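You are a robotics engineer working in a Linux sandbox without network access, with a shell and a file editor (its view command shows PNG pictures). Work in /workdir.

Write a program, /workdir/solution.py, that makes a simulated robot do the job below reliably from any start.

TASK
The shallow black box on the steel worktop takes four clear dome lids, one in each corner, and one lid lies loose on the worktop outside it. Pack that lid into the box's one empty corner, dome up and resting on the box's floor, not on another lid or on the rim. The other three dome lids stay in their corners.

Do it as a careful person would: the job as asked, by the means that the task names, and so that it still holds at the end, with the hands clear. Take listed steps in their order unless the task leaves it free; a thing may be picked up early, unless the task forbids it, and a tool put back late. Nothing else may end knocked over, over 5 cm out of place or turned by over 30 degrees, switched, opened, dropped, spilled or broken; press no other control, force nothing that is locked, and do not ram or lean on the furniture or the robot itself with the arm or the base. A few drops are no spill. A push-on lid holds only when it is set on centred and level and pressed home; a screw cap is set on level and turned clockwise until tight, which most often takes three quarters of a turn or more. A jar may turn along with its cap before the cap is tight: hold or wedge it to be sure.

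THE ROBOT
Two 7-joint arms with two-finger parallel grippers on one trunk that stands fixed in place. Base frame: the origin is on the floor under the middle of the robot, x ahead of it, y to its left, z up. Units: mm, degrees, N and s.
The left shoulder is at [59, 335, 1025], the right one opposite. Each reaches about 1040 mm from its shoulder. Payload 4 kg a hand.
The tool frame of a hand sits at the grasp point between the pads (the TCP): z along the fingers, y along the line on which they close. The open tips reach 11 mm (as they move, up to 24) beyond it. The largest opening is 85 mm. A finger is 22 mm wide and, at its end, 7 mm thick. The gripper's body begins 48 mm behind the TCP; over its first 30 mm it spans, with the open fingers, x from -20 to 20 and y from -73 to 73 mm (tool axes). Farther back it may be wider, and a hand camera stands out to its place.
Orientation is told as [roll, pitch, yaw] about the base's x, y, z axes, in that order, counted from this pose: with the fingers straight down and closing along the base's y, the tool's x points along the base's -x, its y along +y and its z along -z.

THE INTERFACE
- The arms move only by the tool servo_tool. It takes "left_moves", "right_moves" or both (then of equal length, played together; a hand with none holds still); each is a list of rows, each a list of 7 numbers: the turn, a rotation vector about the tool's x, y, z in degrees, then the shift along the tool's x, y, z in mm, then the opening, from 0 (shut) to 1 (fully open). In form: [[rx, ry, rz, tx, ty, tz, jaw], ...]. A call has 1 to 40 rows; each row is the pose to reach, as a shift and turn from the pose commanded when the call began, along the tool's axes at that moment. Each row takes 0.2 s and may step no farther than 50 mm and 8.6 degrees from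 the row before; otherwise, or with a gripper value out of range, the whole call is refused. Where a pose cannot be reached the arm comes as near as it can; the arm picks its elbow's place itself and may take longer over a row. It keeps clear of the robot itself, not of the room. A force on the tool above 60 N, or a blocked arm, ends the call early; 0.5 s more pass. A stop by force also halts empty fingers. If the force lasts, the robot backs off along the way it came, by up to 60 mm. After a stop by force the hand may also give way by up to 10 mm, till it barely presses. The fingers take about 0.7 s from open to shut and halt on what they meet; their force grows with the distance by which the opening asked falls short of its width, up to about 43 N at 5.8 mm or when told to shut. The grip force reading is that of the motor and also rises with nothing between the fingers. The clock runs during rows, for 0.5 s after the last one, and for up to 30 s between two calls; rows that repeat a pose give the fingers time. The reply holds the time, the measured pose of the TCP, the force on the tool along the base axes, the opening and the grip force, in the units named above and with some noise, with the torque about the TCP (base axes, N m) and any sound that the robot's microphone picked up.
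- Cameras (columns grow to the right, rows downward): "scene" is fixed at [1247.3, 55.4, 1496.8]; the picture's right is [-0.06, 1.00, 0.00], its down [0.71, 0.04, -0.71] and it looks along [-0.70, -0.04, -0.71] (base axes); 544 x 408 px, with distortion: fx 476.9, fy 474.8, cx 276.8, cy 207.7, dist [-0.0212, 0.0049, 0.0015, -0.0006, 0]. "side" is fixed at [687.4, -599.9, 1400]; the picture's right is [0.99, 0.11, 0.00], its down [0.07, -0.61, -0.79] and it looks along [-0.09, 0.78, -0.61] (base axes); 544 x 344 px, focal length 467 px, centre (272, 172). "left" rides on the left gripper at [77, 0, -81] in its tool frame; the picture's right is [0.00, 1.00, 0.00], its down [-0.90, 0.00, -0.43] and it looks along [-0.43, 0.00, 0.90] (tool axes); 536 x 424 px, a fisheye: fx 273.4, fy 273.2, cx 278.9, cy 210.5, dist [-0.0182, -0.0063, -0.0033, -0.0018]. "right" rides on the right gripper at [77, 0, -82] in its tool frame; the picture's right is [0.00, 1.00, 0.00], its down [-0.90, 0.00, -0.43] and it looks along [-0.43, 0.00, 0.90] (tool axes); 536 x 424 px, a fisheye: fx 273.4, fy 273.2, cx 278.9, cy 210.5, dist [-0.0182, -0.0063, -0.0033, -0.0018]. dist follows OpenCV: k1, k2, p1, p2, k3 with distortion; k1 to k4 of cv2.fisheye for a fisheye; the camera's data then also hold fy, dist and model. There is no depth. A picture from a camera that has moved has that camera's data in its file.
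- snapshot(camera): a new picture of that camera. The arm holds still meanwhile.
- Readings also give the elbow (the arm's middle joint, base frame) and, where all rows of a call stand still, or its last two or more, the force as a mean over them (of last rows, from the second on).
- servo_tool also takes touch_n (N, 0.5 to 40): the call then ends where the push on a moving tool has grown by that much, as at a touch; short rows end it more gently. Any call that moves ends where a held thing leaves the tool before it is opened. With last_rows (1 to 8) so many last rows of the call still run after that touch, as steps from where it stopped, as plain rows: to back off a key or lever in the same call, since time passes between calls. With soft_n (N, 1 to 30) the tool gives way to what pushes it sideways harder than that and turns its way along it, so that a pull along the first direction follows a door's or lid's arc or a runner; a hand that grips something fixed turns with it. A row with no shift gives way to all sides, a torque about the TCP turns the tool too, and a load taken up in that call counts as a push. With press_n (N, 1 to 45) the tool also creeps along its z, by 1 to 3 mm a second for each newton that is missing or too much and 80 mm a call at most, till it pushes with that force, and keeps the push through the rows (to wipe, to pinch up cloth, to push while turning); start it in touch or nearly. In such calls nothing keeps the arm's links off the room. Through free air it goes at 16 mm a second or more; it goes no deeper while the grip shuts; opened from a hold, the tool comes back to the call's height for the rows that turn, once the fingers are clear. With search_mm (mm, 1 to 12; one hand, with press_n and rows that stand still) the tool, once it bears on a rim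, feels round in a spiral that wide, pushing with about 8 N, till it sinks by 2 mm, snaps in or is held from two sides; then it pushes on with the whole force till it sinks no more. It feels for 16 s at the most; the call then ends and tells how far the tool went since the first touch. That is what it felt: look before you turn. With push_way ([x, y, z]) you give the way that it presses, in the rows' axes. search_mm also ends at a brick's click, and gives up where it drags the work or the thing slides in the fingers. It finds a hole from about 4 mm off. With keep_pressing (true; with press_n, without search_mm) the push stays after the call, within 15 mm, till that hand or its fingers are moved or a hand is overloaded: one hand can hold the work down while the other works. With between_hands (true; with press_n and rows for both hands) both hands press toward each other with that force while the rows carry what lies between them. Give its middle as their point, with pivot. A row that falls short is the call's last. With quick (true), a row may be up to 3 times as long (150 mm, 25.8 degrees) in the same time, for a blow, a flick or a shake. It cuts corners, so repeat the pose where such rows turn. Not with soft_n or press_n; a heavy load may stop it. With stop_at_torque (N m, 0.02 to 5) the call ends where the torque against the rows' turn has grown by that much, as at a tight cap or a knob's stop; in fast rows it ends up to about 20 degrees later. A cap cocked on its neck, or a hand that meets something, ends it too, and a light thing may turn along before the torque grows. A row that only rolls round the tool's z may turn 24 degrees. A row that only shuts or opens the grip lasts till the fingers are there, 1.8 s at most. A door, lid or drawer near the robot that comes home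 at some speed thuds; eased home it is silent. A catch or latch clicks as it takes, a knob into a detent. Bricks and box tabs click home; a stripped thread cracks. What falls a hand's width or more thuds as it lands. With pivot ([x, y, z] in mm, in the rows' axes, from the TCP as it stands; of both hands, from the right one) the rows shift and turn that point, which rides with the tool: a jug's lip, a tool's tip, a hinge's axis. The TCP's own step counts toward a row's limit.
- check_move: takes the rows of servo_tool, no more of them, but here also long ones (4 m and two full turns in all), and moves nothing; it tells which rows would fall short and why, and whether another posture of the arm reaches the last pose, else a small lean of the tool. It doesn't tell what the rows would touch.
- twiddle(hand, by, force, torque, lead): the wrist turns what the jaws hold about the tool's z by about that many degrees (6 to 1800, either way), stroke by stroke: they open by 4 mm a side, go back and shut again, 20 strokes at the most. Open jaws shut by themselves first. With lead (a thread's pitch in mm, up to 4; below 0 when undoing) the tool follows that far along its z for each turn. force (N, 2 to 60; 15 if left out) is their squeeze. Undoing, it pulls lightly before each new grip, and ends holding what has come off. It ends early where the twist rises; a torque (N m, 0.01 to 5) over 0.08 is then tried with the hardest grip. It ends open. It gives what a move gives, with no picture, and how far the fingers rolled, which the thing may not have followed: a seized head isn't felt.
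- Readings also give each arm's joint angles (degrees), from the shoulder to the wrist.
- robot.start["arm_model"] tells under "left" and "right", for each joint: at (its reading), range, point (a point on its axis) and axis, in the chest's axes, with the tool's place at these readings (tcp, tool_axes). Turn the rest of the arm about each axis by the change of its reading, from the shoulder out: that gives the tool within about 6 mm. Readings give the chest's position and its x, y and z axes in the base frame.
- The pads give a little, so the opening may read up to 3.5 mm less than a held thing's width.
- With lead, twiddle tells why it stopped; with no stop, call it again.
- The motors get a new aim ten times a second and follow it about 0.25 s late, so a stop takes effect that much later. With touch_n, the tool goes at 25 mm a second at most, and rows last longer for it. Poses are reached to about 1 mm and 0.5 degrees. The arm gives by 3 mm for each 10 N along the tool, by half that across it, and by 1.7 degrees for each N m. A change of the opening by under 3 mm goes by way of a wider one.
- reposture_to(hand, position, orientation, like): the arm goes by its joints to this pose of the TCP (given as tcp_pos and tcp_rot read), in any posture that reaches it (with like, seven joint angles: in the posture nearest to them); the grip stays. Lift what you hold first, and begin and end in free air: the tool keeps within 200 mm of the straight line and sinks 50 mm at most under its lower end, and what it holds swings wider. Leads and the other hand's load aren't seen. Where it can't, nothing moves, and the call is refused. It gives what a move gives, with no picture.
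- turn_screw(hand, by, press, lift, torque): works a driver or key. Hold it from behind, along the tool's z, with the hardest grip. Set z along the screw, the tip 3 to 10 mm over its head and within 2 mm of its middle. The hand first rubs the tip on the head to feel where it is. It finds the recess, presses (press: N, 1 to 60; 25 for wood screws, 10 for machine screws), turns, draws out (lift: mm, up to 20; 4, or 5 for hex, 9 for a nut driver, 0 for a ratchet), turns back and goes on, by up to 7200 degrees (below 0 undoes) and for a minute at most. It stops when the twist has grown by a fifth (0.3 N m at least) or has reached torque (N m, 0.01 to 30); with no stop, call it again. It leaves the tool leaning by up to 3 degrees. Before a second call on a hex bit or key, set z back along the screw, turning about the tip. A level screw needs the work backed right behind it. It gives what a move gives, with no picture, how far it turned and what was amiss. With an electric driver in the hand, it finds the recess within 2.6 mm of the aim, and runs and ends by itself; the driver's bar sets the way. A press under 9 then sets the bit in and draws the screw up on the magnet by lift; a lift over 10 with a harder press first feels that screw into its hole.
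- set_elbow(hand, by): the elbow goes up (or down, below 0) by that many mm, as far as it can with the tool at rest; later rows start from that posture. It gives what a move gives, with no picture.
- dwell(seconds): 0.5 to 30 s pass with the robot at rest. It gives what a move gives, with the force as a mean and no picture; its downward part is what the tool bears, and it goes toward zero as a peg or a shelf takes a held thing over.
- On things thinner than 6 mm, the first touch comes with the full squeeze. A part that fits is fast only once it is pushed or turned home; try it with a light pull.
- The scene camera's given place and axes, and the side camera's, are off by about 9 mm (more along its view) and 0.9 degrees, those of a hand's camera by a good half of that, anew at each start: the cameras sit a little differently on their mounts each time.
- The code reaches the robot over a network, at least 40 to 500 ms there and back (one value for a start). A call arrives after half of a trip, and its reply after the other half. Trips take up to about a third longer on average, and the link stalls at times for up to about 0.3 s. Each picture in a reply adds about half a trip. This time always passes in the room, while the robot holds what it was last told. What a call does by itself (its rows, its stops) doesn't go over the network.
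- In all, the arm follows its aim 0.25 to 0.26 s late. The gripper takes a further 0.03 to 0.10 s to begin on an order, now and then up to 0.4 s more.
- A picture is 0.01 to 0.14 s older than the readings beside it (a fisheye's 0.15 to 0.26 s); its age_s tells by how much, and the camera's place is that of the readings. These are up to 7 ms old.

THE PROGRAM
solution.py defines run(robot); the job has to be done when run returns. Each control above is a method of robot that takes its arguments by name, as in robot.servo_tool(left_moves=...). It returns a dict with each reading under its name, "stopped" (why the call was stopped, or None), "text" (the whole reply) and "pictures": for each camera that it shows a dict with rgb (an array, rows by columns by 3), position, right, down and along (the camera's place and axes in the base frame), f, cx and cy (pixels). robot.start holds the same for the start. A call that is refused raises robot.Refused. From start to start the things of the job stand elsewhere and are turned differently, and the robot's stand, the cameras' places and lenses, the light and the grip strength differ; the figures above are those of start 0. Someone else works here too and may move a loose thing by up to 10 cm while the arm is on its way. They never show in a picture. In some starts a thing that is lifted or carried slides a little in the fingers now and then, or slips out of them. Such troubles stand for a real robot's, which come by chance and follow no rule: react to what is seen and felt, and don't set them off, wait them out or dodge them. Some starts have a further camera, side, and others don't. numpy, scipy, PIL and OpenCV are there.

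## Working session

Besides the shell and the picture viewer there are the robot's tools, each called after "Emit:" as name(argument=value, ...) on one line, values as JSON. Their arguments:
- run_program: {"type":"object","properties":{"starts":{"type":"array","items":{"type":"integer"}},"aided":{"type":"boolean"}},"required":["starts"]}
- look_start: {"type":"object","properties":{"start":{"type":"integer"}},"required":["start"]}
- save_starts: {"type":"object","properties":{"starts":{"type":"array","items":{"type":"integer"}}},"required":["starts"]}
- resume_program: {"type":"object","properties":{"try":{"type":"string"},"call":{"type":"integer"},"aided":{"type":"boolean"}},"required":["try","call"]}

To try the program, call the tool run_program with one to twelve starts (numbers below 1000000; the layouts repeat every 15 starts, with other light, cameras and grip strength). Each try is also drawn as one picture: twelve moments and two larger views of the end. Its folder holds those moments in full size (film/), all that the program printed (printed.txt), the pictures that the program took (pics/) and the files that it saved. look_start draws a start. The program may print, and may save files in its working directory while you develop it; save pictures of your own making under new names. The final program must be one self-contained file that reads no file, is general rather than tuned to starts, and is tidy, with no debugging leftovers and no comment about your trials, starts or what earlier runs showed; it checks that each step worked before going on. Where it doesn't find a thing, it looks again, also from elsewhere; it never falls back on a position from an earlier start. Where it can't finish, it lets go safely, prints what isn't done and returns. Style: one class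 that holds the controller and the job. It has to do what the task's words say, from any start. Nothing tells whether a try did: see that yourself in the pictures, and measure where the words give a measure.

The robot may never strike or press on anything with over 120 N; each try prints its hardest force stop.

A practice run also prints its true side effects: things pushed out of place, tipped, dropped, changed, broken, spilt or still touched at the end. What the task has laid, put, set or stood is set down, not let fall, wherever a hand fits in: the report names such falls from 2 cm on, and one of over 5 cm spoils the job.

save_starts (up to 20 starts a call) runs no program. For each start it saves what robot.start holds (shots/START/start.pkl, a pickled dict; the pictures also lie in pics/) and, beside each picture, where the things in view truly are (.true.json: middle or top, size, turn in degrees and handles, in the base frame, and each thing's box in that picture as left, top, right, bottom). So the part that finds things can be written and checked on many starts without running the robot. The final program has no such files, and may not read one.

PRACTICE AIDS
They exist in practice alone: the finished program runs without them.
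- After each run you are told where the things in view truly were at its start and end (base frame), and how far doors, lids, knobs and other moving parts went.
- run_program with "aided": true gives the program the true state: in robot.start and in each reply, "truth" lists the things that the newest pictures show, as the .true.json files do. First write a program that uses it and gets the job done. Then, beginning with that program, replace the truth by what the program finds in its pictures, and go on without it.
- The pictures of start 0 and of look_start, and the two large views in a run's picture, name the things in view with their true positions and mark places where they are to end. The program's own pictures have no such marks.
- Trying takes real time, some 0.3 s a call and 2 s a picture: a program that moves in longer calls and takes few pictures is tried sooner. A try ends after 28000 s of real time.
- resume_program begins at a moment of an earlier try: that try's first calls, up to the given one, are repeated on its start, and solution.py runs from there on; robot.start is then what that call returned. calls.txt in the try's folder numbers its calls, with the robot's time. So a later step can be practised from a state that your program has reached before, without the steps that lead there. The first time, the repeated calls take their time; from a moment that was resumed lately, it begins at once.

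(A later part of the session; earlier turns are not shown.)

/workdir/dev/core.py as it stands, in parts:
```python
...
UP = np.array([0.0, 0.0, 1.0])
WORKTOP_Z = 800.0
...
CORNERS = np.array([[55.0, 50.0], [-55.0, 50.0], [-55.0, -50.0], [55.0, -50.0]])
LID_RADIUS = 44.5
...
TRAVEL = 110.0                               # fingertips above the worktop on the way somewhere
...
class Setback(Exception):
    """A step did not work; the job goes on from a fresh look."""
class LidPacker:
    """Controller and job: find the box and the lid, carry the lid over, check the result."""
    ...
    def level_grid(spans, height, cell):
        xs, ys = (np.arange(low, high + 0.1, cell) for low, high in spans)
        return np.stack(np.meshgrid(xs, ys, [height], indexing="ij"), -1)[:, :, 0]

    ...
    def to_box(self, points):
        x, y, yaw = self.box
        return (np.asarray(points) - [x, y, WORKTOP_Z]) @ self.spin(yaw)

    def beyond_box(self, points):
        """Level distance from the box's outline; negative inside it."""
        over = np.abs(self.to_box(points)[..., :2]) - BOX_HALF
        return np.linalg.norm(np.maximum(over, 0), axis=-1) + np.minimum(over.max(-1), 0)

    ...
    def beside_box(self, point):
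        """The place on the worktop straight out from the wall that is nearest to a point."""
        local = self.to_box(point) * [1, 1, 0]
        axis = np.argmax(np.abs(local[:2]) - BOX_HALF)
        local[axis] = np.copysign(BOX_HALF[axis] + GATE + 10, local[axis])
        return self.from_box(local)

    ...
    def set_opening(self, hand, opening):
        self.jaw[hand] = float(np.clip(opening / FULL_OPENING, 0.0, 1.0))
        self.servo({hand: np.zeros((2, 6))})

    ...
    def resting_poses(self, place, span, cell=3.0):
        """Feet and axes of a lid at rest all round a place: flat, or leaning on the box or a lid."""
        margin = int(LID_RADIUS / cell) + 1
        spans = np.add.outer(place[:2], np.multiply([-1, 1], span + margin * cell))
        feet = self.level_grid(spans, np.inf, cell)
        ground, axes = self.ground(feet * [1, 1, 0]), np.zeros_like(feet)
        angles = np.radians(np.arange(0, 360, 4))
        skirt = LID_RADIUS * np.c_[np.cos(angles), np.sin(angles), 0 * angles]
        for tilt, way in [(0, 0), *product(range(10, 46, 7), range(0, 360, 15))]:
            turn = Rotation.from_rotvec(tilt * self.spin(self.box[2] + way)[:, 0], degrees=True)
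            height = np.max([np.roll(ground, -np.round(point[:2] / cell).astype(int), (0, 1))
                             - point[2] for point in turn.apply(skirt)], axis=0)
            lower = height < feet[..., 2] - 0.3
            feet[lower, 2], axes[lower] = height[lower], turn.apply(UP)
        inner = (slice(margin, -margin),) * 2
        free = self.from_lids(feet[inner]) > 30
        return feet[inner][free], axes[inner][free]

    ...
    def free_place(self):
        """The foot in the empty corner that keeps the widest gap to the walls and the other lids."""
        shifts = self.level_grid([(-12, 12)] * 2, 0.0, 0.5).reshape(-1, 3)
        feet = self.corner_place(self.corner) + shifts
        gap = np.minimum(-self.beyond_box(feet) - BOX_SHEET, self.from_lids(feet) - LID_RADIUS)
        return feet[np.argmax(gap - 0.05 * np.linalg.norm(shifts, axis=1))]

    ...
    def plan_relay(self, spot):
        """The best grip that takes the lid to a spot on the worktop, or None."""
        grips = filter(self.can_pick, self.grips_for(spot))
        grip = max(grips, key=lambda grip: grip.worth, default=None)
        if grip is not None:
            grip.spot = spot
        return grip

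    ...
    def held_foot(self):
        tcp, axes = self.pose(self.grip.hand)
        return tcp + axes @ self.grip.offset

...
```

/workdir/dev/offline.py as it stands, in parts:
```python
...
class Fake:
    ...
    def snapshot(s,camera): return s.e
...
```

Emit:
run_program(starts=[1,2,13,9], aided=true)

```text
start 1: the program ran to its end; ended at 666 s after 340 calls; force stops 0; side effects: none; picture: runs/018_start1/film.png
truly, at the start (base frame, mm): dome lid middle [808.0, -329.0, 822.0], turned -158.0 degrees; lid caddy middle [852.0, 292.0, 818.0], turned -102.0 degrees; dome lid middle [792.0, 249.0, 825.0], turned -102.0 degrees
truly, at the end (base frame, mm): dome lid middle [912.0, 86.0, 822.0], turned -136.0 degrees; lid caddy middle [852.0, 292.0, 818.0], turned -102.0 degrees; dome lid middle [792.0, 249.0, 825.0], turned -102.0 degrees; coffee cup middle [811.0, -587.0, 834.0], turned -178.0 degrees
truly, parts that move: kettle switch turns from 0 (shut) to 14 (open) degrees: 0 at the start, 0 to 0 on the way, 0 at the end; kettle lid turns from 0 (shut) to 82 (open) degrees: -0 at the start, -0 to -0 on the way, -0 at the end
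solution.py:540: RuntimeWarning: invalid value encountered in multiply
  ground, axes = self.ground(feet * [1, 1, 0]), np.zeros_like(feet)
Not done: the lid is not packed into its corner.

start 2: the program ran to its end; ended at 657 s after 322 calls; force stops 0; side effects: none; picture: runs/018_start2/film.png
truly, at the start (base frame, mm): dome lid middle [803.0, -130.0, 822.0], turned -83.0 degrees; lid caddy middle [773.0, 253.0, 818.0], turned -176.0 degrees; dome lid middle [715.0, 299.0, 825.0], turned -176.0 degrees; dome lid middle [722.0, 199.0, 825.0], turned -176.0 degrees; dome lid middle [831.0, 207.0, 825.0], turned -176.0 degrees; coffee cup middle [761.0, -587.0, 834.0], turned -178.0 degrees
truly, at the end (base frame, mm): dome lid middle [804.0, 76.0, 822.0], turned 89.0 degrees; lid caddy middle [773.0, 253.0, 818.0], turned -176.0 degrees; dome lid middle [715.0, 299.0, 825.0], turned -176.0 degrees; dome lid middle [722.0, 199.0, 825.0], turned -176.0 degrees; coffee cup middle [761.0, -587.0, 834.0], turned -178.0 degrees; dome lid middle [831.0, 207.0, 825.0], turned -176.0 degrees
truly, parts that move: kettle switch turns from 0 (shut) to 14 (open) degrees: 0 at the start, 0 to 0 on the way, 0 at the end; kettle lid turns from 0 (shut) to 82 (open) degrees: -0 at the start, -0 to -0 on the way, -0 at the end
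solution.py:540: RuntimeWarning: invalid value encountered in multiply
  ground, axes = self.ground(feet * [1, 1, 0]), np.zeros_like(feet)
Setback: the lid slipped out of the fingers
Setback: the lid slipped out of the fingers
Setback: the lid slipped out of the fingers
Setback: the lid slipped out of the fingers
Not done: the lid is not packed into its corner.

start 13: the program ran to its end; ended at 687 s after 322 calls; force stops 0; side effects: none; picture: runs/018_start13/film.png
truly, at the start (base frame, mm): dome lid middle [812.0, -91.0, 822.0], turned -71.0 degrees; lid caddy middle [830.0, 290.0, 818.0], turned -159.0 degrees; dome lid middle [761.0, 316.0, 825.0], turned -159.0 degrees; dome lid middle [797.0, 223.0, 825.0], turned -159.0 degrees
truly, at the end (base frame, mm): dome lid middle [803.0, 86.0, 822.0], turned -11.0 degrees; lid caddy middle [830.0, 290.0, 818.0], turned -159.0 degrees; dome lid middle [761.0, 316.0, 825.0], turned -159.0 degrees; dome lid middle [797.0, 223.0, 825.0], turned -159.0 degrees
truly, parts that move: kettle switch turns from 0 (shut) to 14 (open) degrees: 0 at the start, 0 to 0 on the way, 0 at the end; kettle lid turns from 0 (shut) to 82 (open) degrees: -0 at the start, -0 to -0 on the way, -0 at the end
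solution.py:540: RuntimeWarning: invalid value encountered in multiply
  ground, axes = self.ground(feet * [1, 1, 0]), np.zeros_like(feet)
Setback: the lid is no longer under the hand
Not done: the lid is not packed into its corner.

start 9: the program ran to its end; ended at 884 s after 363 calls; force stops 0; side effects: none; picture: runs/018_start9/film.png
truly, at the start (base frame, mm): dome lid middle [840.0, -368.0, 822.0], turned -126.0 degrees; lid caddy middle [888.0, 62.0, 818.0], turned 124.0 degrees; dome lid middle [816.0, 79.0, 825.0], turned 124.0 degrees
truly, at the end (base frame, mm): dome lid middle [847.0, -197.0, 822.0], turned -106.0 degrees; lid caddy middle [888.0, 62.0, 818.0], turned 124.0 degrees
truly, parts that move: kettle switch turns from 0 (shut) to 14 (open) degrees: 0 at the start, 0 to 0 on the way, 0 at the end; kettle lid turns from 0 (shut) to 82 (open) degrees: -0 at the start, -0 to -0 on the way, -0 at the end
solution.py:540: RuntimeWarning: invalid value encountered in multiply
  ground, axes = self.ground(feet * [1, 1, 0]), np.zeros_like(feet)
Not done: the lid is not packed into its corner.
```

```bash
cd /workdir; grep -v '^  #' runs/018_start1/trace.txt | head -40 | cut -c1-250; grep -v '^  #' runs/018_start13/trace.txt | head -20 | cut -c1-250; grep -n "def plan_grip" -A22 dev/core.py
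```

```text
view_box_from_above (True, array([852.5, 291.7,  77.9]), {1: array([-55.5,  50.2,   3. ]), 2: array([-55.2, -50.9,   3. ]), 3: array([ 55.5, -50.6,   3. ])})
confirm_lid (array([ 807. , -329.2,  803. ]), array([  0.,   0., 100.]))
plan_grip namespace(hand='right', lean=48, height=11, spot=array([896.4,  89.1, 800. ]), worth=np.float64(-1.5617154823786077))
hover_over_lid [ 807.4 -328.7  803. ]
pick_up namespace(hand='right', lean=48, height=11, spot=array([896.4,  89.1, 800. ]), worth=np.float64(-1.5617154823786077), heading=0, offset=array([-19.9,  -0. ,  19.1]), width=74.2, droop=np.float64(0.0))
lower_onto (np.True_, array([896.5,  89.4, 802.9]))
work_round False
view_box_from_above (True, array([852.7, 291.2,  77.9]), {1: array([-55.7,  50.2,   3. ]), 2: array([-55.4, -51.2,   3. ]), 3: array([ 55.6, -51. ,   3. ])})
confirm_lid (array([897.4,  89.7, 803. ]), array([  0.,   0., 100.]))
plan_grip namespace(hand='left', lean=36, height=11, spot=array([897.1,  88.4, 800. ]), worth=np.float64(-0.11240787684761638))
hover_over_lid [897.1  90.8 803. ]
pick_up namespace(hand='left', lean=36, height=11, spot=array([897.1,  88.4, 800. ]), worth=np.float64(-0.11240787684761638), heading=-15, offset=array([-17.3,   0. ,  19.8]), width=75.4, droop=np.float64(0.0))
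lower_onto (np.True_, array([897.3,  91. , 803.1]))
work_round False
view_box_from_above (True, array([852.6, 291.4,  77.9]), {1: array([-55.6,  50.2,   3. ]), 2: array([-55.4, -51.2,   3. ]), 3: array([ 55.6, -50.9,   3. ])})
confirm_lid (array([899. ,  91.3, 803. ]), array([  0.,   0., 100.]))
plan_grip namespace(hand='left', lean=36, height=11, spot=array([898.4,  88.4, 800. ]), worth=np.float64(-0.11172408867762261))
hover_over_lid [898.4  92.6 803. ]
pick_up namespace(hand='left', lean=36, height=11, spot=array([898.4,  88.4, 800. ]), worth=np.float64(-0.11172408867762261), heading=-15, offset=array([-18. ,  -0. ,  20.5]), width=74.7, droop=np.float64(0.0))
lower_onto (np.True_, array([898.5,  91.9, 802.9]))
work_round False
view_box_from_above (True, array([852.3, 292. ,  77.9]), {1: array([-55.7,  50.2,   3. ]), 2: array([-55.3, -51.2,   3. ]), 3: array([ 55.6, -51. ,   3. ])})
confirm_lid (array([899.6,  91.7, 803. ]), array([  0.,   0., 100.]))
plan_grip namespace(hand='left', lean=36, height=11, spot=array([899. ,  88.7, 800. ]), worth=np.float64(-0.11073285021737131))
hover_over_lid [899.   92.8 803. ]
pick_up namespace(hand='left', lean=36, height=11, spot=array([899. ,  88.7, 800. ]), worth=np.float64(-0.11073285021737131), heading=-15, offset=array([-17.2,  -0. ,  20.9]), width=75.3, droop=np.float64(0.0))
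lower_onto (np.True_, array([899.3,  88.2, 803.1]))
work_round False
view_box_from_above (True, array([853. , 290.9,  77.9]), {1: array([-55.7,  50.1,   3. ]), 2: array([-55.5, -51.4,   3. ]), 3: array([ 55.7, -51.1,   3. ])})
confirm_lid (array([900.7,  88.2, 803. ]), array([  0.,   0., 100.]))
plan_grip namespace(hand='left', lean=36, height=11, spot=array([900.6,  87.5, 800. ]), worth=np.float64(-0.11226278700619768))
hover_over_lid [899.9  88.6 803. ]
pick_up namespace(hand='left', lean=36, height=11, spot=array([900.6,  87.5, 800. ]), worth=np.float64(-0.11226278700619768), heading=-15, offset=array([-18.2,  -0. ,  19.9]), width=75.1, droop=np.float64(0.0))
lower_onto (np.True_, array([899.7,  89. , 803. ]))
work_round False
view_box_from_above (True, array([852.7, 291.3,  77.9]), {1: array([-55.7,  50.1,   3. ]), 2: array([-55.4, -51.2,   3. ]), 3: array([ 55.6, -51. ,   3. ])})
confirm_lid (array([901. ,  89.2, 803. ]), array([  0.,   0., 100.]))
plan_grip namespace(hand='left', lean=36, height=11, spot=array([900.7,  87.8, 800. ]), worth=np.float64(-0.11154009014452214))
hover_over_lid [899.9  90.  803. ]
pick_up namespace(hand='left', lean=36, height=11, spot=array([900.7,  87.8, 800. ]), worth=np.float64(-0.11154009014452214), heading=-15, offset=array([-17.9,  -0. ,  20.2]), width=75.3, droop=np.float64(0.0))
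view_box_from_above (True, array([830.8, 289.9,  21.4]), {1: array([-55.3,  50.5,   3. ]), 2: array([-55.2, -50.8,   3. ]), 3: array([ 56. , -50.7,   3. ])})
confirm_lid (array([811.7, -91.3, 803. ]), array([  0.,   0., 100.]))
plan_grip namespace(hand='right', lean=30, height=11, spot=array([750.1,  66. , 800. ]), worth=np.float64(0.6454135089172097))
hover_over_lid SETBACK the lid is no longer under the hand
pick_up SETBACK the lid is no longer under the hand
work_round SETBACK the lid is no longer under the hand
view_box_from_above (True, array([830.5, 290.1,  21.4]), {1: array([-55.3,  50.4,   3. ]), 2: array([-55.3, -50.8,   3. ]), 3: array([ 55.9, -50.7,   3. ])})
confirm_lid (array([830.8, -36.8, 803. ]), array([  0.,   0., 100.]))
plan_grip namespace(hand='left', lean=33, height=11, spot=array([785. ,  79.9, 800. ]), worth=np.float64(0.2685696923105172))
hover_over_lid [831.3 -35.8 803. ]
pick_up namespace(hand='left', lean=33, height=11, spot=array([785. ,  79.9, 800. ]), worth=np.float64(0.2685696923105172), heading=-25, offset=array([-17.3,  -0. ,  20.6]), width=78.8, droop=np.float64(0.0))
lower_onto (np.True_, array([785.3,  80.4, 802.1]))
work_round False
view_box_from_above (True, array([830.7, 289.9,  21.4]), {1: array([-55.3,  50.4,   3. ]), 2: array([-55.2, -51. ,   3. ]), 3: array([ 56.1, -50.8,   3. ])})
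confirm_lid (array([786. ,  80.3, 803. ]), array([  0.,   0., 100.]))
plan_grip namespace(hand='left', lean=30, height=11, spot=array([786.1,  80.1, 800. ]), worth=np.float64(0.6273549587006184))
hover_over_lid [785.6  81.5 803. ]
pick_up namespace(hand='left', lean=30, height=11, spot=array([786.1,  80.1, 800. ]), worth=np.float64(0.6273549587006184), heading=-25, offset=array([-16.9,  -0. ,  21. ]), width=79.5, droop=np.float64(0.0))
lower_onto (np.True_, array([786.3,  79.9, 803.1]))
work_round False
701:    def plan_grip(self):
702-        """Choose hand, lean and grip height: for the corner, or for a spot on the worktop first."""
703-        plans = []
704-        if self.lid[2] < WORKTOP_Z + 1 or self.beyond_box(self.lid) < 0:
705-            for grip in self.grips_for(self.free_place()):
706-                if not self.can_pick(grip):
707-                    grip.spot, grip.worth = self.relay_spot(grip), grip.worth - 2.5
708-                    if grip.spot is None:
709-                        continue
710-                plans.append(grip)
711-        for plan in sorted(plans, key=lambda grip: -grip.worth):
712-            grip = plan if plan.spot is None else self.plan_relay(plan.spot)
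713-            if grip is not None:
714-                return grip
715-        grip = self.plan_relay(self.beside_box(self.lid))
716-        if grip is None:
717-            raise Setback("no hand reaches both the lid and a place for it")
718-        return grip
719-
720-    def way_cost(self, way):
721-        """The length of a way over the box, and more for passing near or over the packed lids."""
722-        line = np.vstack([np.linspace(*leg, 20) for leg in pairwise(way)])
723-        nearest = self.from_lids(line).min()
```

```bash
cd /workdir/dev; python3 - <<'E'
s=open('core.py').read()
def rep(a,b,n=1):
    global s
    assert s.count(a)==n,(a,s.count(a)); s=s.replace(a,b)
rep('''        feet = self.level_grid(spans, np.inf, cell)
        ground, axes = self.ground(feet * [1, 1, 0]), np.zeros_like(feet)
''','''        feet = self.level_grid(spans, WORKTOP_Z + TRAVEL, cell)
        ground, axes = self.ground(feet), np.zeros_like(feet)
''')
rep('''        grip = self.plan_relay(self.beside_box(self.lid))
        if grip is None:
''','''        spot = self.beside_box(self.lid)
        grip = self.plan_relay(spot) if np.linalg.norm(spot - self.lid) > 15 else None
        if grip is None:
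''')
open('core.py','w').write(s)
E
cat core.py harness.py > ../solution.py; cd ..; sed -n 8,24p runs/018_start13/trace.txt | cut -c1-220; grep -c . runs/018_start13/calls.txt; head -30 runs/018_start13/calls.txt | cut -c1-150
```

```text
  #6 t12.6 left 5 [752.0, 294.2, 1020.1] [0.1, 32.2, 176.6] op 85.1 0.0 F [0.8, 0.3, -0.1]  
  #7 snap left pic3 [([812.0, -91.0, 822.0], 0, 800.0)]
view_box_from_above (True, array([830.8, 289.9,  21.4]), {1: array([-55.3,  50.5,   3. ]), 2: array([-55.2, -50.8,   3. ]), 3: array([ 56. , -50.7,   3. ])})
  #8 t21.0 left 11 [519.3, 398.4, 1081.1] [-0.4, 30.0, -180.0] op 85.1 0.1 F [0.5, -0.8, 0.1]  
  #9 t24.6 right 15 [768.8, -152.2, 969.0] [0.3, 31.6, -162.1] op 85.1 0.1 F [-0.1, 0.1, -0.7]  
  #10 snap right pic4 [([812.0, -91.0, 822.0], 0, 800.0)]
  #11 t26.9 right 5 [741.9, -65.6, 970.1] [0.0, 32.5, -161.8] op 85.1 0.1 F [0.0, 0.4, 0.1]  
  #12 snap right pic5 [([812.0, -91.0, 822.0], 0, 800.0)]
confirm_lid (array([811.7, -91.3, 803. ]), array([  0.,   0., 100.]))
plan_grip namespace(hand='right', lean=30, height=11, spot=array([750.1,  66. , 800. ]), worth=np.float64(0.6454135089172097))
  #13 t38.5 right 7 [813.8, -90.0, 893.3] [0.1, 30.0, -159.9] op 85.1 0.0 F [0.4, -0.3, -0.9]  
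  #14 snap right pic6 [([831.0, -37.0, 822.0], 0, 800.0)]
hover_over_lid SETBACK the lid is no longer under the hand
pick_up SETBACK the lid is no longer under the hand
work_round SETBACK the lid is no longer under the hand
  #15 t40.6 right 4 [814.2, -90.0, 925.9] [0.1, 30.0, -159.9] op 85.1 0.0 F [-1.1, 0.8, -0.3]  
  #16 t42.2 right 5 [814.8, -90.6, 964.0] [0.1, 30.0, -159.9] op 85.1 0.0 F [0.2, -0.1, 0.7]  
322
1 3.3 s servo_tool
2 5.9 s servo_tool
3 6.0 s snapshot
4 6.6 s snapshot
5 11.0 s servo_tool
6 12.6 s servo_tool
7 12.7 s snapshot
8 21.0 s servo_tool
9 24.6 s servo_tool
10 24.8 s snapshot
11 26.9 s servo_tool
12 27.0 s snapshot
13 38.5 s servo_tool
14 38.6 s snapshot
15 40.6 s servo_tool
16 42.2 s servo_tool
17 46.5 s servo_tool
18 49.2 s servo_tool
19 49.4 s snapshot
20 53.5 s servo_tool
21 57.1 s servo_tool
22 57.3 s snapshot
23 59.4 s servo_tool
24 59.6 s snapshot
25 75.4 s servo_tool
26 82.2 s servo_tool
27 82.3 s snapshot
28 84.5 s servo_tool
29 84.6 s snapshot
30 88.3 s servo_tool
```

Emit:
run_program(starts=[1,2,13,9], aided=true)

```text
start 1: the program ran to its end; ended at 153 s after 65 calls; force stops 0; side effects: none; picture: runs/019_start1/film.png
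truly, at the start (base frame, mm): dome lid middle [808.0, -329.0, 822.0], turned -158.0 degrees; lid caddy middle [852.0, 292.0, 818.0], turned -102.0 degrees; dome lid middle [792.0, 249.0, 825.0], turned -102.0 degrees
truly, at the end (base frame, mm): dome lid middle [818.0, 356.0, 825.0], turned -164.0 degrees; lid caddy middle [852.0, 292.0, 818.0], turned -102.0 degrees; dome lid middle [792.0, 249.0, 825.0], turned -102.0 degrees; coffee cup middle [811.0, -587.0, 834.0], turned -178.0 degrees
truly, parts that move: kettle switch turns from 0 (shut) to 14 (open) degrees: 0 at the start, 0 to 0 on the way, 0 at the end; kettle lid turns from 0 (shut) to 82 (open) degrees: -0 at the start, -0 to -0 on the way, -0 at the end
Done: four lids stand in the box.

start 2: the program ran to its end; ended at 129 s after 61 calls; force stops 0; side effects: none; picture: runs/019_start2/film.png
truly, at the start (base frame, mm): dome lid middle [803.0, -130.0, 822.0], turned -83.0 degrees; lid caddy middle [773.0, 253.0, 818.0], turned -176.0 degrees; dome lid middle [715.0, 299.0, 825.0], turned -176.0 degrees; dome lid middle [722.0, 199.0, 825.0], turned -176.0 degrees; dome lid middle [831.0, 207.0, 825.0], turned -176.0 degrees; coffee cup middle [761.0, -587.0, 834.0], turned -178.0 degrees
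truly, at the end (base frame, mm): dome lid middle [826.0, 305.0, 825.0], turned -38.0 degrees; lid caddy middle [773.0, 253.0, 818.0], turned -176.0 degrees; dome lid middle [715.0, 299.0, 825.0], turned -176.0 degrees; dome lid middle [722.0, 199.0, 825.0], turned -176.0 degrees; coffee cup middle [761.0, -587.0, 834.0], turned -178.0 degrees; dome lid middle [831.0, 207.0, 825.0], turned -176.0 degrees
truly, parts that move: kettle switch turns from 0 (shut) to 14 (open) degrees: 0 at the start, 0 to 0 on the way, 0 at the end; kettle lid turns from 0 (shut) to 82 (open) degrees: -0 at the start, -0 to -0 on the way, -0 at the end
Setback: the lid slipped out of the fingers
Done: four lids stand in the box.

start 13: the program ran to its end; ended at 122 s after 56 calls; force stops 0; side effects: none; picture: runs/019_start13/film.png
truly, at the start (base frame, mm): dome lid middle [812.0, -91.0, 822.0], turned -71.0 degrees; lid caddy middle [830.0, 290.0, 818.0], turned -159.0 degrees; dome lid middle [761.0, 316.0, 825.0], turned -159.0 degrees; dome lid middle [797.0, 223.0, 825.0], turned -159.0 degrees
truly, at the end (base frame, mm): dome lid middle [854.0, 345.0, 825.0], turned -59.0 degrees; lid caddy middle [830.0, 290.0, 818.0], turned -159.0 degrees; dome lid middle [753.0, 320.0, 825.0], turned -158.0 degrees; dome lid middle [795.0, 219.0, 825.0], turned -159.0 degrees
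truly, parts that move: kettle switch turns from 0 (shut) to 14 (open) degrees: 0 at the start, 0 to 0 on the way, 0 at the end; kettle lid turns from 0 (shut) to 82 (open) degrees: -0 at the start, -0 to -0 on the way, -0 at the end
Setback: the lid slipped out of the fingers
Done: four lids stand in the box.

start 9: the program ran to its end; ended at 157 s after 66 calls; force stops 0; side effects: none; picture: runs/019_start9/film.png
truly, at the start (base frame, mm): dome lid middle [840.0, -368.0, 822.0], turned -126.0 degrees; lid caddy middle [888.0, 62.0, 818.0], turned 124.0 degrees; dome lid middle [816.0, 79.0, 825.0], turned 124.0 degrees
truly, at the end (base frame, mm): dome lid middle [959.0, 43.0, 825.0], turned -79.0 degrees; lid caddy middle [888.0, 62.0, 818.0], turned 124.0 degrees
truly, parts that move: kettle switch turns from 0 (shut) to 14 (open) degrees: 0 at the start, 0 to 0 on the way, 0 at the end; kettle lid turns from 0 (shut) to 82 (open) degrees: -0 at the start, -0 to -0 on the way, -0 at the end
Done: four lids stand in the box.
```

```bash
cd /workdir; sed -n '/^plan_grip/,$p' runs/019_start13/trace.txt | cut -c1-260;  echo; sed -n '/^plan_way/,$p' runs/019_start2/trace.txt | cut -c1-240
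```

```text
plan_grip namespace(hand='left', lean=33, height=11, spot=None, worth=np.float64(-1.006634299364089))
  #13 t40.1 right 17 [521.3, -401.9, 1081.1] [-0.2, 29.8, -179.7] op 85.1 0.2 F [0.5, -0.9, 0.2]  
  #14 t47.3 left 33 [813.3, -91.4, 888.7] [0.0, 32.8, 150.3] op 85.1 0.1 F [-0.3, -0.7, -0.6]  
  #15 snap left pic6 [([812.0, -91.0, 822.0], 0, 800.0)]
hover_over_lid [811.1 -91.1 800. ]
  #16 t50.3 left 5 [814.2, -92.8, 864.5] [0.1, 32.9, 149.8] op 85.1 0.0 F [0.3, 0.3, -0.2]  
  #17 snap left pic7 [([812.0, -91.0, 822.0], 0, 800.0)]
  #18 t53.8 left 11 [814.4, -92.1, 826.6] [0.0, 32.9, 150.3] op 85.1 0.2 F [0.1, -0.2, -0.2]  
  #19 t55.0 left 2 [814.4, -92.1, 827.0] [0.0, 32.9, 150.3] op 80.1 22.2 F [0.3, 0.4, 0.8]  
pick_up namespace(hand='left', lean=33, height=11, spot=None, worth=np.float64(-1.006634299364089), heading=-30, offset=array([-17.6,  -0. ,  20.8]), width=80.1, droop=np.float64(0.0))
plan_way [array([ -14.8, -169.4,    3. ]), array([0., 0., 3.]), array([53.6, 47.9,  3. ])]
  #20 t56.6 left 4 [814.9, -92.6, 844.9] [0.1, 32.9, 150.3] op 80.1 22.9 F [-0.1, -0.6, -0.1]  
  #21 t59.9 left 13 [881.9, 125.5, 843.7] [0.0, 33.0, 149.8] op 80.1 23.2 F [-0.9, -0.6, 0.4]  
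  #22 snap left pic8 [([880.0, 127.0, 839.0], 1, 817.0)]
follow_box [830.7 289.9  21.4]
  #23 t62.2 left 5 [881.4, 125.3, 871.0] [0.0, 33.0, 149.7] op 80.1 22.4 F [0.0, 0.0, -0.8]  
  #24 t63.4 left 3 [872.5, 158.2, 870.9] [-0.1, 33.2, 150.3] op 80.1 22.5 F [-0.7, -0.5, -0.7]  
  #25 t64.6 left 3 [872.3, 158.4, 879.0] [-0.1, 33.1, 150.2] op 80.1 23.2 F [-0.4, 0.1, 0.0]  
  #26 t65.8 left 3 [862.7, 190.5, 880.0] [0.3, 33.1, 150.1] op 80.1 23.0 F [0.8, -0.2, -0.3]  
  #27 t67.0 left 3 [853.0, 222.7, 879.7] [-0.2, 33.1, 149.7] op 80.1 22.5 F [0.6, 0.6, 0.0]  
  #28 t68.3 left 3 [844.1, 256.2, 880.1] [0.1, 32.7, 150.1] op 80.1 22.3 F [0.2, -0.5, -0.1]  
  #29 t70.0 left 3 [832.7, 287.6, 880.0] [0.1, 33.1, 150.0] op 62.7 0.1 F [0.0, -0.3, 0.4] stopped in row 3 (left hand): the held thing left the tool; the commanded pose is now the measured one 
work_round SETBACK the lid slipped out of the fingers
  #30 t71.2 left 2 [832.7, 287.5, 880.1] [0.1, 33.1, 150.0] op 85.3 0.1 F [0.4, -0.2, 0.4]  
  #31 t73.0 left 5 [832.5, 287.1, 925.5] [0.1, 33.1, 150.0] op 85.3 0.1 F [0.9, 0.8, -0.3]  
  #32 t75.0 left 7 [753.9, 295.7, 1019.5] [-0.1, 32.1, 176.6] op 85.3 0.0 F [0.2, 0.4, 0.2]  
  #33 snap left pic9 [([836.0, 299.0, 825.0], 0, 803.0), ([753.0, 320.0, 825.0], 0, 803.0), ([795.0, 219.0, 825.0], 0, 803.0), ([913.0, 260.0, 825.0], 0, 803.0)]
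view_box_from_above (True, array([830.5, 290.1,  21.4]), {1: array([-61. ,  56.3,   3. ]), 2: array([-58.3, -53.6,   3. ]), 3: array([ 66.9, -58.1,   3. ])})
  #34 t78.0 left 4 [768.4, 246.7, 969.9] [-0.1, 31.9, 176.6] op 85.3 0.0 F [-0.4, 0.1, 0.0]  
  #35 snap left pic10 []
  #36 t80.2 left 5 [772.2, 337.6, 970.9] [0.0, 31.9, 176.7] op 85.3 0.0 F [0.0, -0.2, -0.2]  
  #37 snap left pic11 []
confirm_lid (array([835.3, 299.4, 804. ]), array([16., -7., 98.]))
plan_grip namespace(hand='left', lean=30, height=11, spot=None, worth=np.float64(0.176934468855668))
  #38 t91.1 left 7 [839.4, 299.4, 893.6] [0.0, 30.0, -175.1] op 85.3 0.0 F [0.7, 0.3, -0.5]  
  #39 snap left pic12 []
hover_over_lid [835.5 298.6 804. ]
  #40 t93.3 left 5 [839.9, 299.4, 868.5] [0.0, 30.0, -175.1] op 85.3 0.0 F [0.3, 0.2, 0.2]  
  #41 snap left pic13 []
  #42 t96.9 left 11 [839.4, 298.8, 830.7] [0.0, 30.0, -175.1] op 85.3 0.2 F [-0.2, 0.8, -0.7]  
  #43 t98.1 left 2 [839.6, 298.2, 832.2] [-0.2, 30.1, -174.7] op 79.4 22.7 F [0.1, -0.1, 3.2]  
pick_up namespace(hand='left', lean=30, height=11, spot=None, worth=np.float64(0.176934468855668), heading=5, offset=array([-17.8,  -0. ,  22.3]), width=79.4, droop=np.float64(7.7273439061784))
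plan_way [array([7.4, 5.5, 4. ]), array([42. , 42.8,  3. ])]
  #44 t100.2 left 7 [839.1, 299.1, 869.5] [0.0, 30.0, -174.6] op 79.4 22.7 F [-0.2, 0.2, 0.1]  
  #45 t102.0 left 6 [849.1, 320.7, 871.0] [0.2, 30.2, 165.0] op 79.4 22.9 F [-0.4, 0.3, 0.4]  
  #46 t103.4 left 3 [857.5, 343.7, 871.1] [0.1, 29.7, 165.0] op 79.4 23.2 F [0.3, -1.0, 0.2]  
  #47 snap left pic14 [([854.0, 345.0, 863.0], 1, 841.0), ([913.0, 261.0, 825.0], 0, 803.0)]
follow_box [829.6 289.8  21.4]
look_into_corner (array([-17.8,  -0. ,  22.3]), array([42. , 42.6, 42.9]), array([42. , 42.8,  3. ]))
  #48 t106.8 left 10 [857.8, 344.0, 838.9] [0.1, 29.7, 165.0] op 79.4 22.9 F [0.2, -0.4, -0.3]  
  #49 t109.5 left 12 [858.1, 343.8, 832.3] [-0.5, 29.9, 164.8] op 79.3 22.5 F [-0.4, -0.5, 0.9] stopped in row 10 (left hand): the force on the tool changed by as much as was asked; the commanded pose now l 
lower_onto (np.True_, array([854. , 345.1, 804.1]))
  #50 t110.7 left 2 [858.4, 343.0, 832.0] [0.0, 29.8, 165.1] op 85.6 0.1 F [0.2, -0.3, -0.4]  
  #51 t112.7 left 7 [858.0, 343.3, 891.2] [0.0, 29.8, 165.0] op 85.6 0.1 F [-0.6, 0.9, 0.1]  
  #52 t113.7 left 2 [857.9, 343.1, 890.8] [0.0, 29.8, 165.0] op 85.6 0.1 F [-0.6, 0.2, 0.2]  
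work_round False
  #53 t115.2 left 4 [857.4, 343.4, 924.6] [0.0, 29.8, 165.1] op 85.6 0.1 F [-0.5, 0.7, -0.7]  
  #54 t117.1 left 7 [752.8, 294.8, 1019.5] [0.2, 32.2, 176.4] op 85.6 0.1 F [-0.6, 0.1, 0.0]  
  #55 snap left pic15 [([854.0, 345.0, 825.0], 0, 803.0)]
view_box_from_above (True, array([830.6, 289.8,  21.3]), {0: array([43.5, 42.5,  3. ]), 1: array([-61.1,  56.5,   3. ]), 2: array([-58.4, -53.9,   3. ]), 3: array([ 67.4, -58.4,   3. ])})
work_round True
  #56 t121.5 left 11 [519.3, 399.1, 1079.9] [-0.3, 30.2, 179.9] op 85.6 0.1 F [-0.1, -0.3, 0.1]  
  #56 t121.5 right 11 [520.0, -400.2, 1080.4] [0.1, 30.1, -180.0] op 85.1 0.0 F [0.6, 0.3, -0.2]  

plan_way [array([  14.8, -169.4,    3. ]), array([0., 0., 3.]), array([55.9, 47.9,  3. ])]
  #22 t60.9 left 4 [803.3, -130.9, 844.3] [0.0, 35.9, 150.0] op 78.0 22.9 F [-0.7, 0.1, 0.3]  
  #23 t64.7 left 16 [801.9, 85.8, 845.0] [-0.2, 36.0, -145.0] op 78.0 22.9 F [0.2, 0.5, 0.0]  
  #24 snap left pic9 [([800.0, 85.0, 841.0], 0, 818.0)]
follow_box [773.6 254.3   4.1]
  #25 t66.8 left 5 [803.3, 87.0, 870.2] [-0.2, 36.0, -145.0] op 78.0 22.3 F [-0.9, 0.3, 0.0]  
  #26 t67.9 left 3 [798.0, 112.3, 869.0] [0.1, 36.3, -141.1] op 62.4 0.0 F [0.0, 0.1, -0.1] stopped in row 3 (left hand): the held thing left the tool; the commanded pose is now the measured one 
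work_round SETBACK the lid slipped out of the fingers
  #27 t69.1 left 2 [798.2, 111.0, 868.9] [0.1, 36.3, -141.1] op 85.3 0.0 F [0.3, -0.6, -0.5]  
  #28 t70.9 left 6 [798.0, 111.3, 926.4] [0.1, 36.3, -141.1] op 85.3 0.1 F [-0.3, -0.1, -0.2]  
  #29 t73.6 left 11 [696.4, 263.0, 1018.4] [0.2, 32.3, 173.8] op 85.3 0.1 F [-0.7, 0.1, -0.4]  
  #30 snap left pic10 [([803.0, 107.0, 822.0], 0, 800.0)]
view_box_from_above (True, array([774.1, 253. ,   4.1]), {1: array([-55.6,  50.3,   3. ]), 2: array([-55.3, -50.7,   3. ]), 3: array([ 55.8, -50.5,   3. ])})
  #31 t77.2 left 8 [724.9, 85.8, 969.7] [0.2, 31.8, 162.9] op 85.3 0.0 F [-0.1, 0.0, -0.1]  
  #32 snap left pic11 [([803.0, 107.0, 822.0], 0, 800.0)]
  #33 t79.4 left 5 [753.6, 173.1, 969.0] [0.0, 31.9, 163.2] op 85.3 0.1 F [0.1, -0.9, 0.1]  
  #34 snap left pic12 [([803.0, 107.0, 822.0], 0, 800.0)]
confirm_lid (array([804.7, 106.4, 800. ]), array([  0.,   0., 100.]))
plan_grip namespace(hand='left', lean=30, height=11, spot=None, worth=np.float64(-0.6334154092488231))
  #35 t90.5 left 10 [807.5, 101.4, 891.6] [-0.1, 30.0, 124.7] op 85.3 0.1 F [1.3, -0.7, -0.2]  
  #36 snap left pic13 [([803.0, 107.0, 822.0], 0, 800.0)]
  #37 t92.7 left 3 [804.6, 102.4, 890.5] [-0.4, 30.0, 120.2] op 85.3 0.1 F [-0.2, -0.7, -0.3]  
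  #38 snap left pic14 [([803.0, 107.0, 822.0], 0, 800.0)]
hover_over_lid [802.5 106.9 800. ]
  #39 t95.2 left 5 [803.9, 103.9, 864.5] [0.3, 29.8, 120.0] op 85.3 0.1 F [-0.2, -0.4, -0.3]  
  #40 snap left pic15 [([803.0, 107.0, 822.0], 0, 800.0)]
  #41 t98.8 left 12 [805.2, 104.4, 826.5] [0.1, 30.2, 119.9] op 85.3 0.1 F [-0.7, -0.4, 0.1]  
  #42 t99.9 left 2 [805.1, 104.2, 827.0] [0.0, 30.2, 119.8] op 79.6 22.4 F [-0.6, 0.4, 1.2]  
pick_up namespace(hand='left', lean=30, height=11, spot=None, worth=np.float64(-0.6334154092488231), heading=-60, offset=array([-16.9,   0. ,  21.4]), width=79.6, droop=np.float64(0.0))
plan_way [array([  18.6, -147.2,   -0. ]), array([0., 0., 3.]), array([54.9, 48. ,  3. ])]
  #43 t101.9 left 7 [805.4, 104.6, 869.5] [0.1, 30.2, 119.8] op 79.2 23.0 F [1.4, 0.7, 0.0]  
  #44 t103.5 left 5 [797.9, 140.9, 870.2] [-0.3, 30.1, 134.9] op 79.2 22.6 F [0.3, -0.1, 0.3]  
  #45 t104.7 left 3 [798.1, 140.1, 879.6] [-0.2, 30.1, 134.9] op 79.2 22.5 F [-0.5, 0.5, 0.4]  
  #46 t105.8 left 3 [790.3, 178.2, 879.2] [0.0, 29.8, 135.2] op 79.2 23.5 F [0.4, 0.0, 0.8]  
  #47 t107.0 left 3 [785.6, 215.0, 880.3] [0.0, 29.9, 135.1] op 79.2 22.8 F [-0.4, -0.4, -0.3]  
  #48 t108.2 left 3 [778.5, 248.8, 880.2] [0.1, 29.9, 135.1] op 79.2 22.8 F [0.0, 0.0, 0.1]  
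  #49 t109.3 left 3 [803.5, 275.8, 881.4] [0.0, 30.4, 135.0] op 79.2 23.0 F [0.6, 0.4, 0.0]  
  #50 t110.5 left 3 [827.8, 300.7, 869.0] [-0.1, 29.8, 134.5] op 79.2 22.8 F [1.1, -0.2, -0.5]  
  #51 snap left pic16 [([827.0, 302.0, 865.0], 2, 841.0)]
follow_box [773.4 253.2   4.1]
look_into_corner (array([-16.9,   0. ,  21.4]), array([55. , 46.6, 42. ]), array([54.9, 48. ,  3. ]))
  #52 t112.5 left 3 [827.1, 302.1, 870.3] [-0.1, 29.9, 134.5] op 79.2 22.9 F [-0.1, 0.4, -0.2]  
  #53 t115.0 left 10 [826.5, 303.1, 837.6] [-0.1, 29.9, 134.5] op 79.2 22.8 F [0.6, -0.5, 0.0]  
  #54 t117.0 left 12 [826.8, 303.0, 830.4] [-0.2, 29.8, 134.5] op 79.2 23.1 F [0.3, -1.1, 1.3] stopped in row 7 (left hand): the force on the tool changed by as much as was asked; the commanded pose now li 
lower_onto (np.True_, array([824. , 305.9, 803.4]))
  #55 t118.2 left 2 [826.7, 302.9, 830.3] [-0.2, 29.8, 134.5] op 85.0 0.1 F [-0.1, 0.1, 0.3]  
  #56 t120.2 left 7 [826.5, 304.0, 888.8] [-0.2, 29.8, 134.5] op 85.0 0.1 F [0.5, -0.1, 0.0]  
  #57 t121.1 left 2 [826.4, 303.9, 888.5] [-0.2, 29.8, 134.5] op 85.0 0.1 F [0.1, -0.5, -0.3]  
work_round False
  #58 t122.7 left 5 [826.7, 303.3, 925.8] [-0.1, 29.8, 134.5] op 85.0 0.0 F [0.6, -0.1, 0.1]  
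  #59 t125.2 left 10 [697.5, 262.9, 1019.7] [-0.1, 32.2, 173.5] op 85.0 0.0 F [0.2, -0.8, -0.7]  
  #60 snap left pic17 [([826.0, 305.0, 825.0], 0, 803.0)]
view_box_from_above (True, array([774.2, 252.9,   4. ]), {0: array([57.3, 48. ,  3. ]), 1: array([-55.6,  50.6,   3. ]), 2: array([-55.2, -50.8,   3. ]), 3: array([ 56.1, -50.6,   3. ])})
work_round True
  #61 t129.3 left 10 [518.5, 398.2, 1080.4] [0.2, 29.9, -179.6] op 85.0 0.0 F [1.0, 0.2, -0.2]  
  #61 t129.3 right 10 [520.5, -400.4, 1080.1] [0.0, 30.3, -179.7] op 85.2 0.0 F [0.0, 0.4, -0.3]  
```

```bash
cd /workdir/dev; python3 - <<'E'
s=open('core.py').read()
def rep(a,b,n=1):
    global s
    assert s.count(a)==n,(a,s.count(a)); s=s.replace(a,b)
rep('''        """The foot in the empty corner that keeps the widest gap to the walls and the other lids."""
''','''        """The foot in the empty corner that keeps a good gap to the walls and the other lids."""
''')
rep("feet[np.argmax(gap - 0.05 * np.linalg.norm(shifts, axis=1))]","feet[np.argmax(gap.clip(max=LID_RADIUS + 9) - 0.05 * np.linalg.norm(shifts, axis=1))]")
rep("skirt = LID_RADIUS * np.c_","skirt = (LID_RADIUS - 2) * np.c_")
open('core.py','w').write(s)
E
cat > x_stage.py <<'E'

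# ---- staged drop: the fingers are opened at a chosen distance from the box's outline
_over=LidPacker.carry_over
def _o(self,place):
    at=STAGE[int(np.argmin([np.linalg.norm(np.subtract(b,self.box[:2])) for b in BOXES]))]
    first=self.held_foot(); line=np.linspace(first,place,200); past=self.beyond_box(line)<at
    if not past.any(): return _over(self,place)
    LidPacker.carry_over=_over
    _over(self,line[past.argmax()]); hand=self.grip.hand; c=self.to_box(self.held_foot())
    self.set_opening(hand,85); self.set_opening(hand,85)
    T=[t for t in self.robot.r.snapshot(camera=hand)['truth'] if t['name']=='dome lid']
    t=max(T,key=lambda t:min(np.linalg.norm(np.array(t['centre'])-f-22*UP) for f in self.packed.values()))
    print('staged',at,'at',c.round(),'corner',CORNERS[self.corner],'->',self.to_box(t['centre']).round(),t['tilt'])
    self.lid,self.grip=self.held_foot(),None
    raise Setback('staged')
LidPacker.carry_over=_o
BOXES=[(802,164),(852,292),(773,253),(808,373),(792,77),(901,291),(903,309),(866,116),(823,-28),(888,62),(829,334),(837,239),(832,321),(830,290),(871,220)]
E
cat core.py harness.py x_stage.py > ../solution.py; echo "STAGE={0:25,3:10,4:-8,5:-20,7:-32,8:2,1:15,2:-12,11:-35,13:-58,14:-80}" >> ../solution.py
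```

```text
(no output)
```

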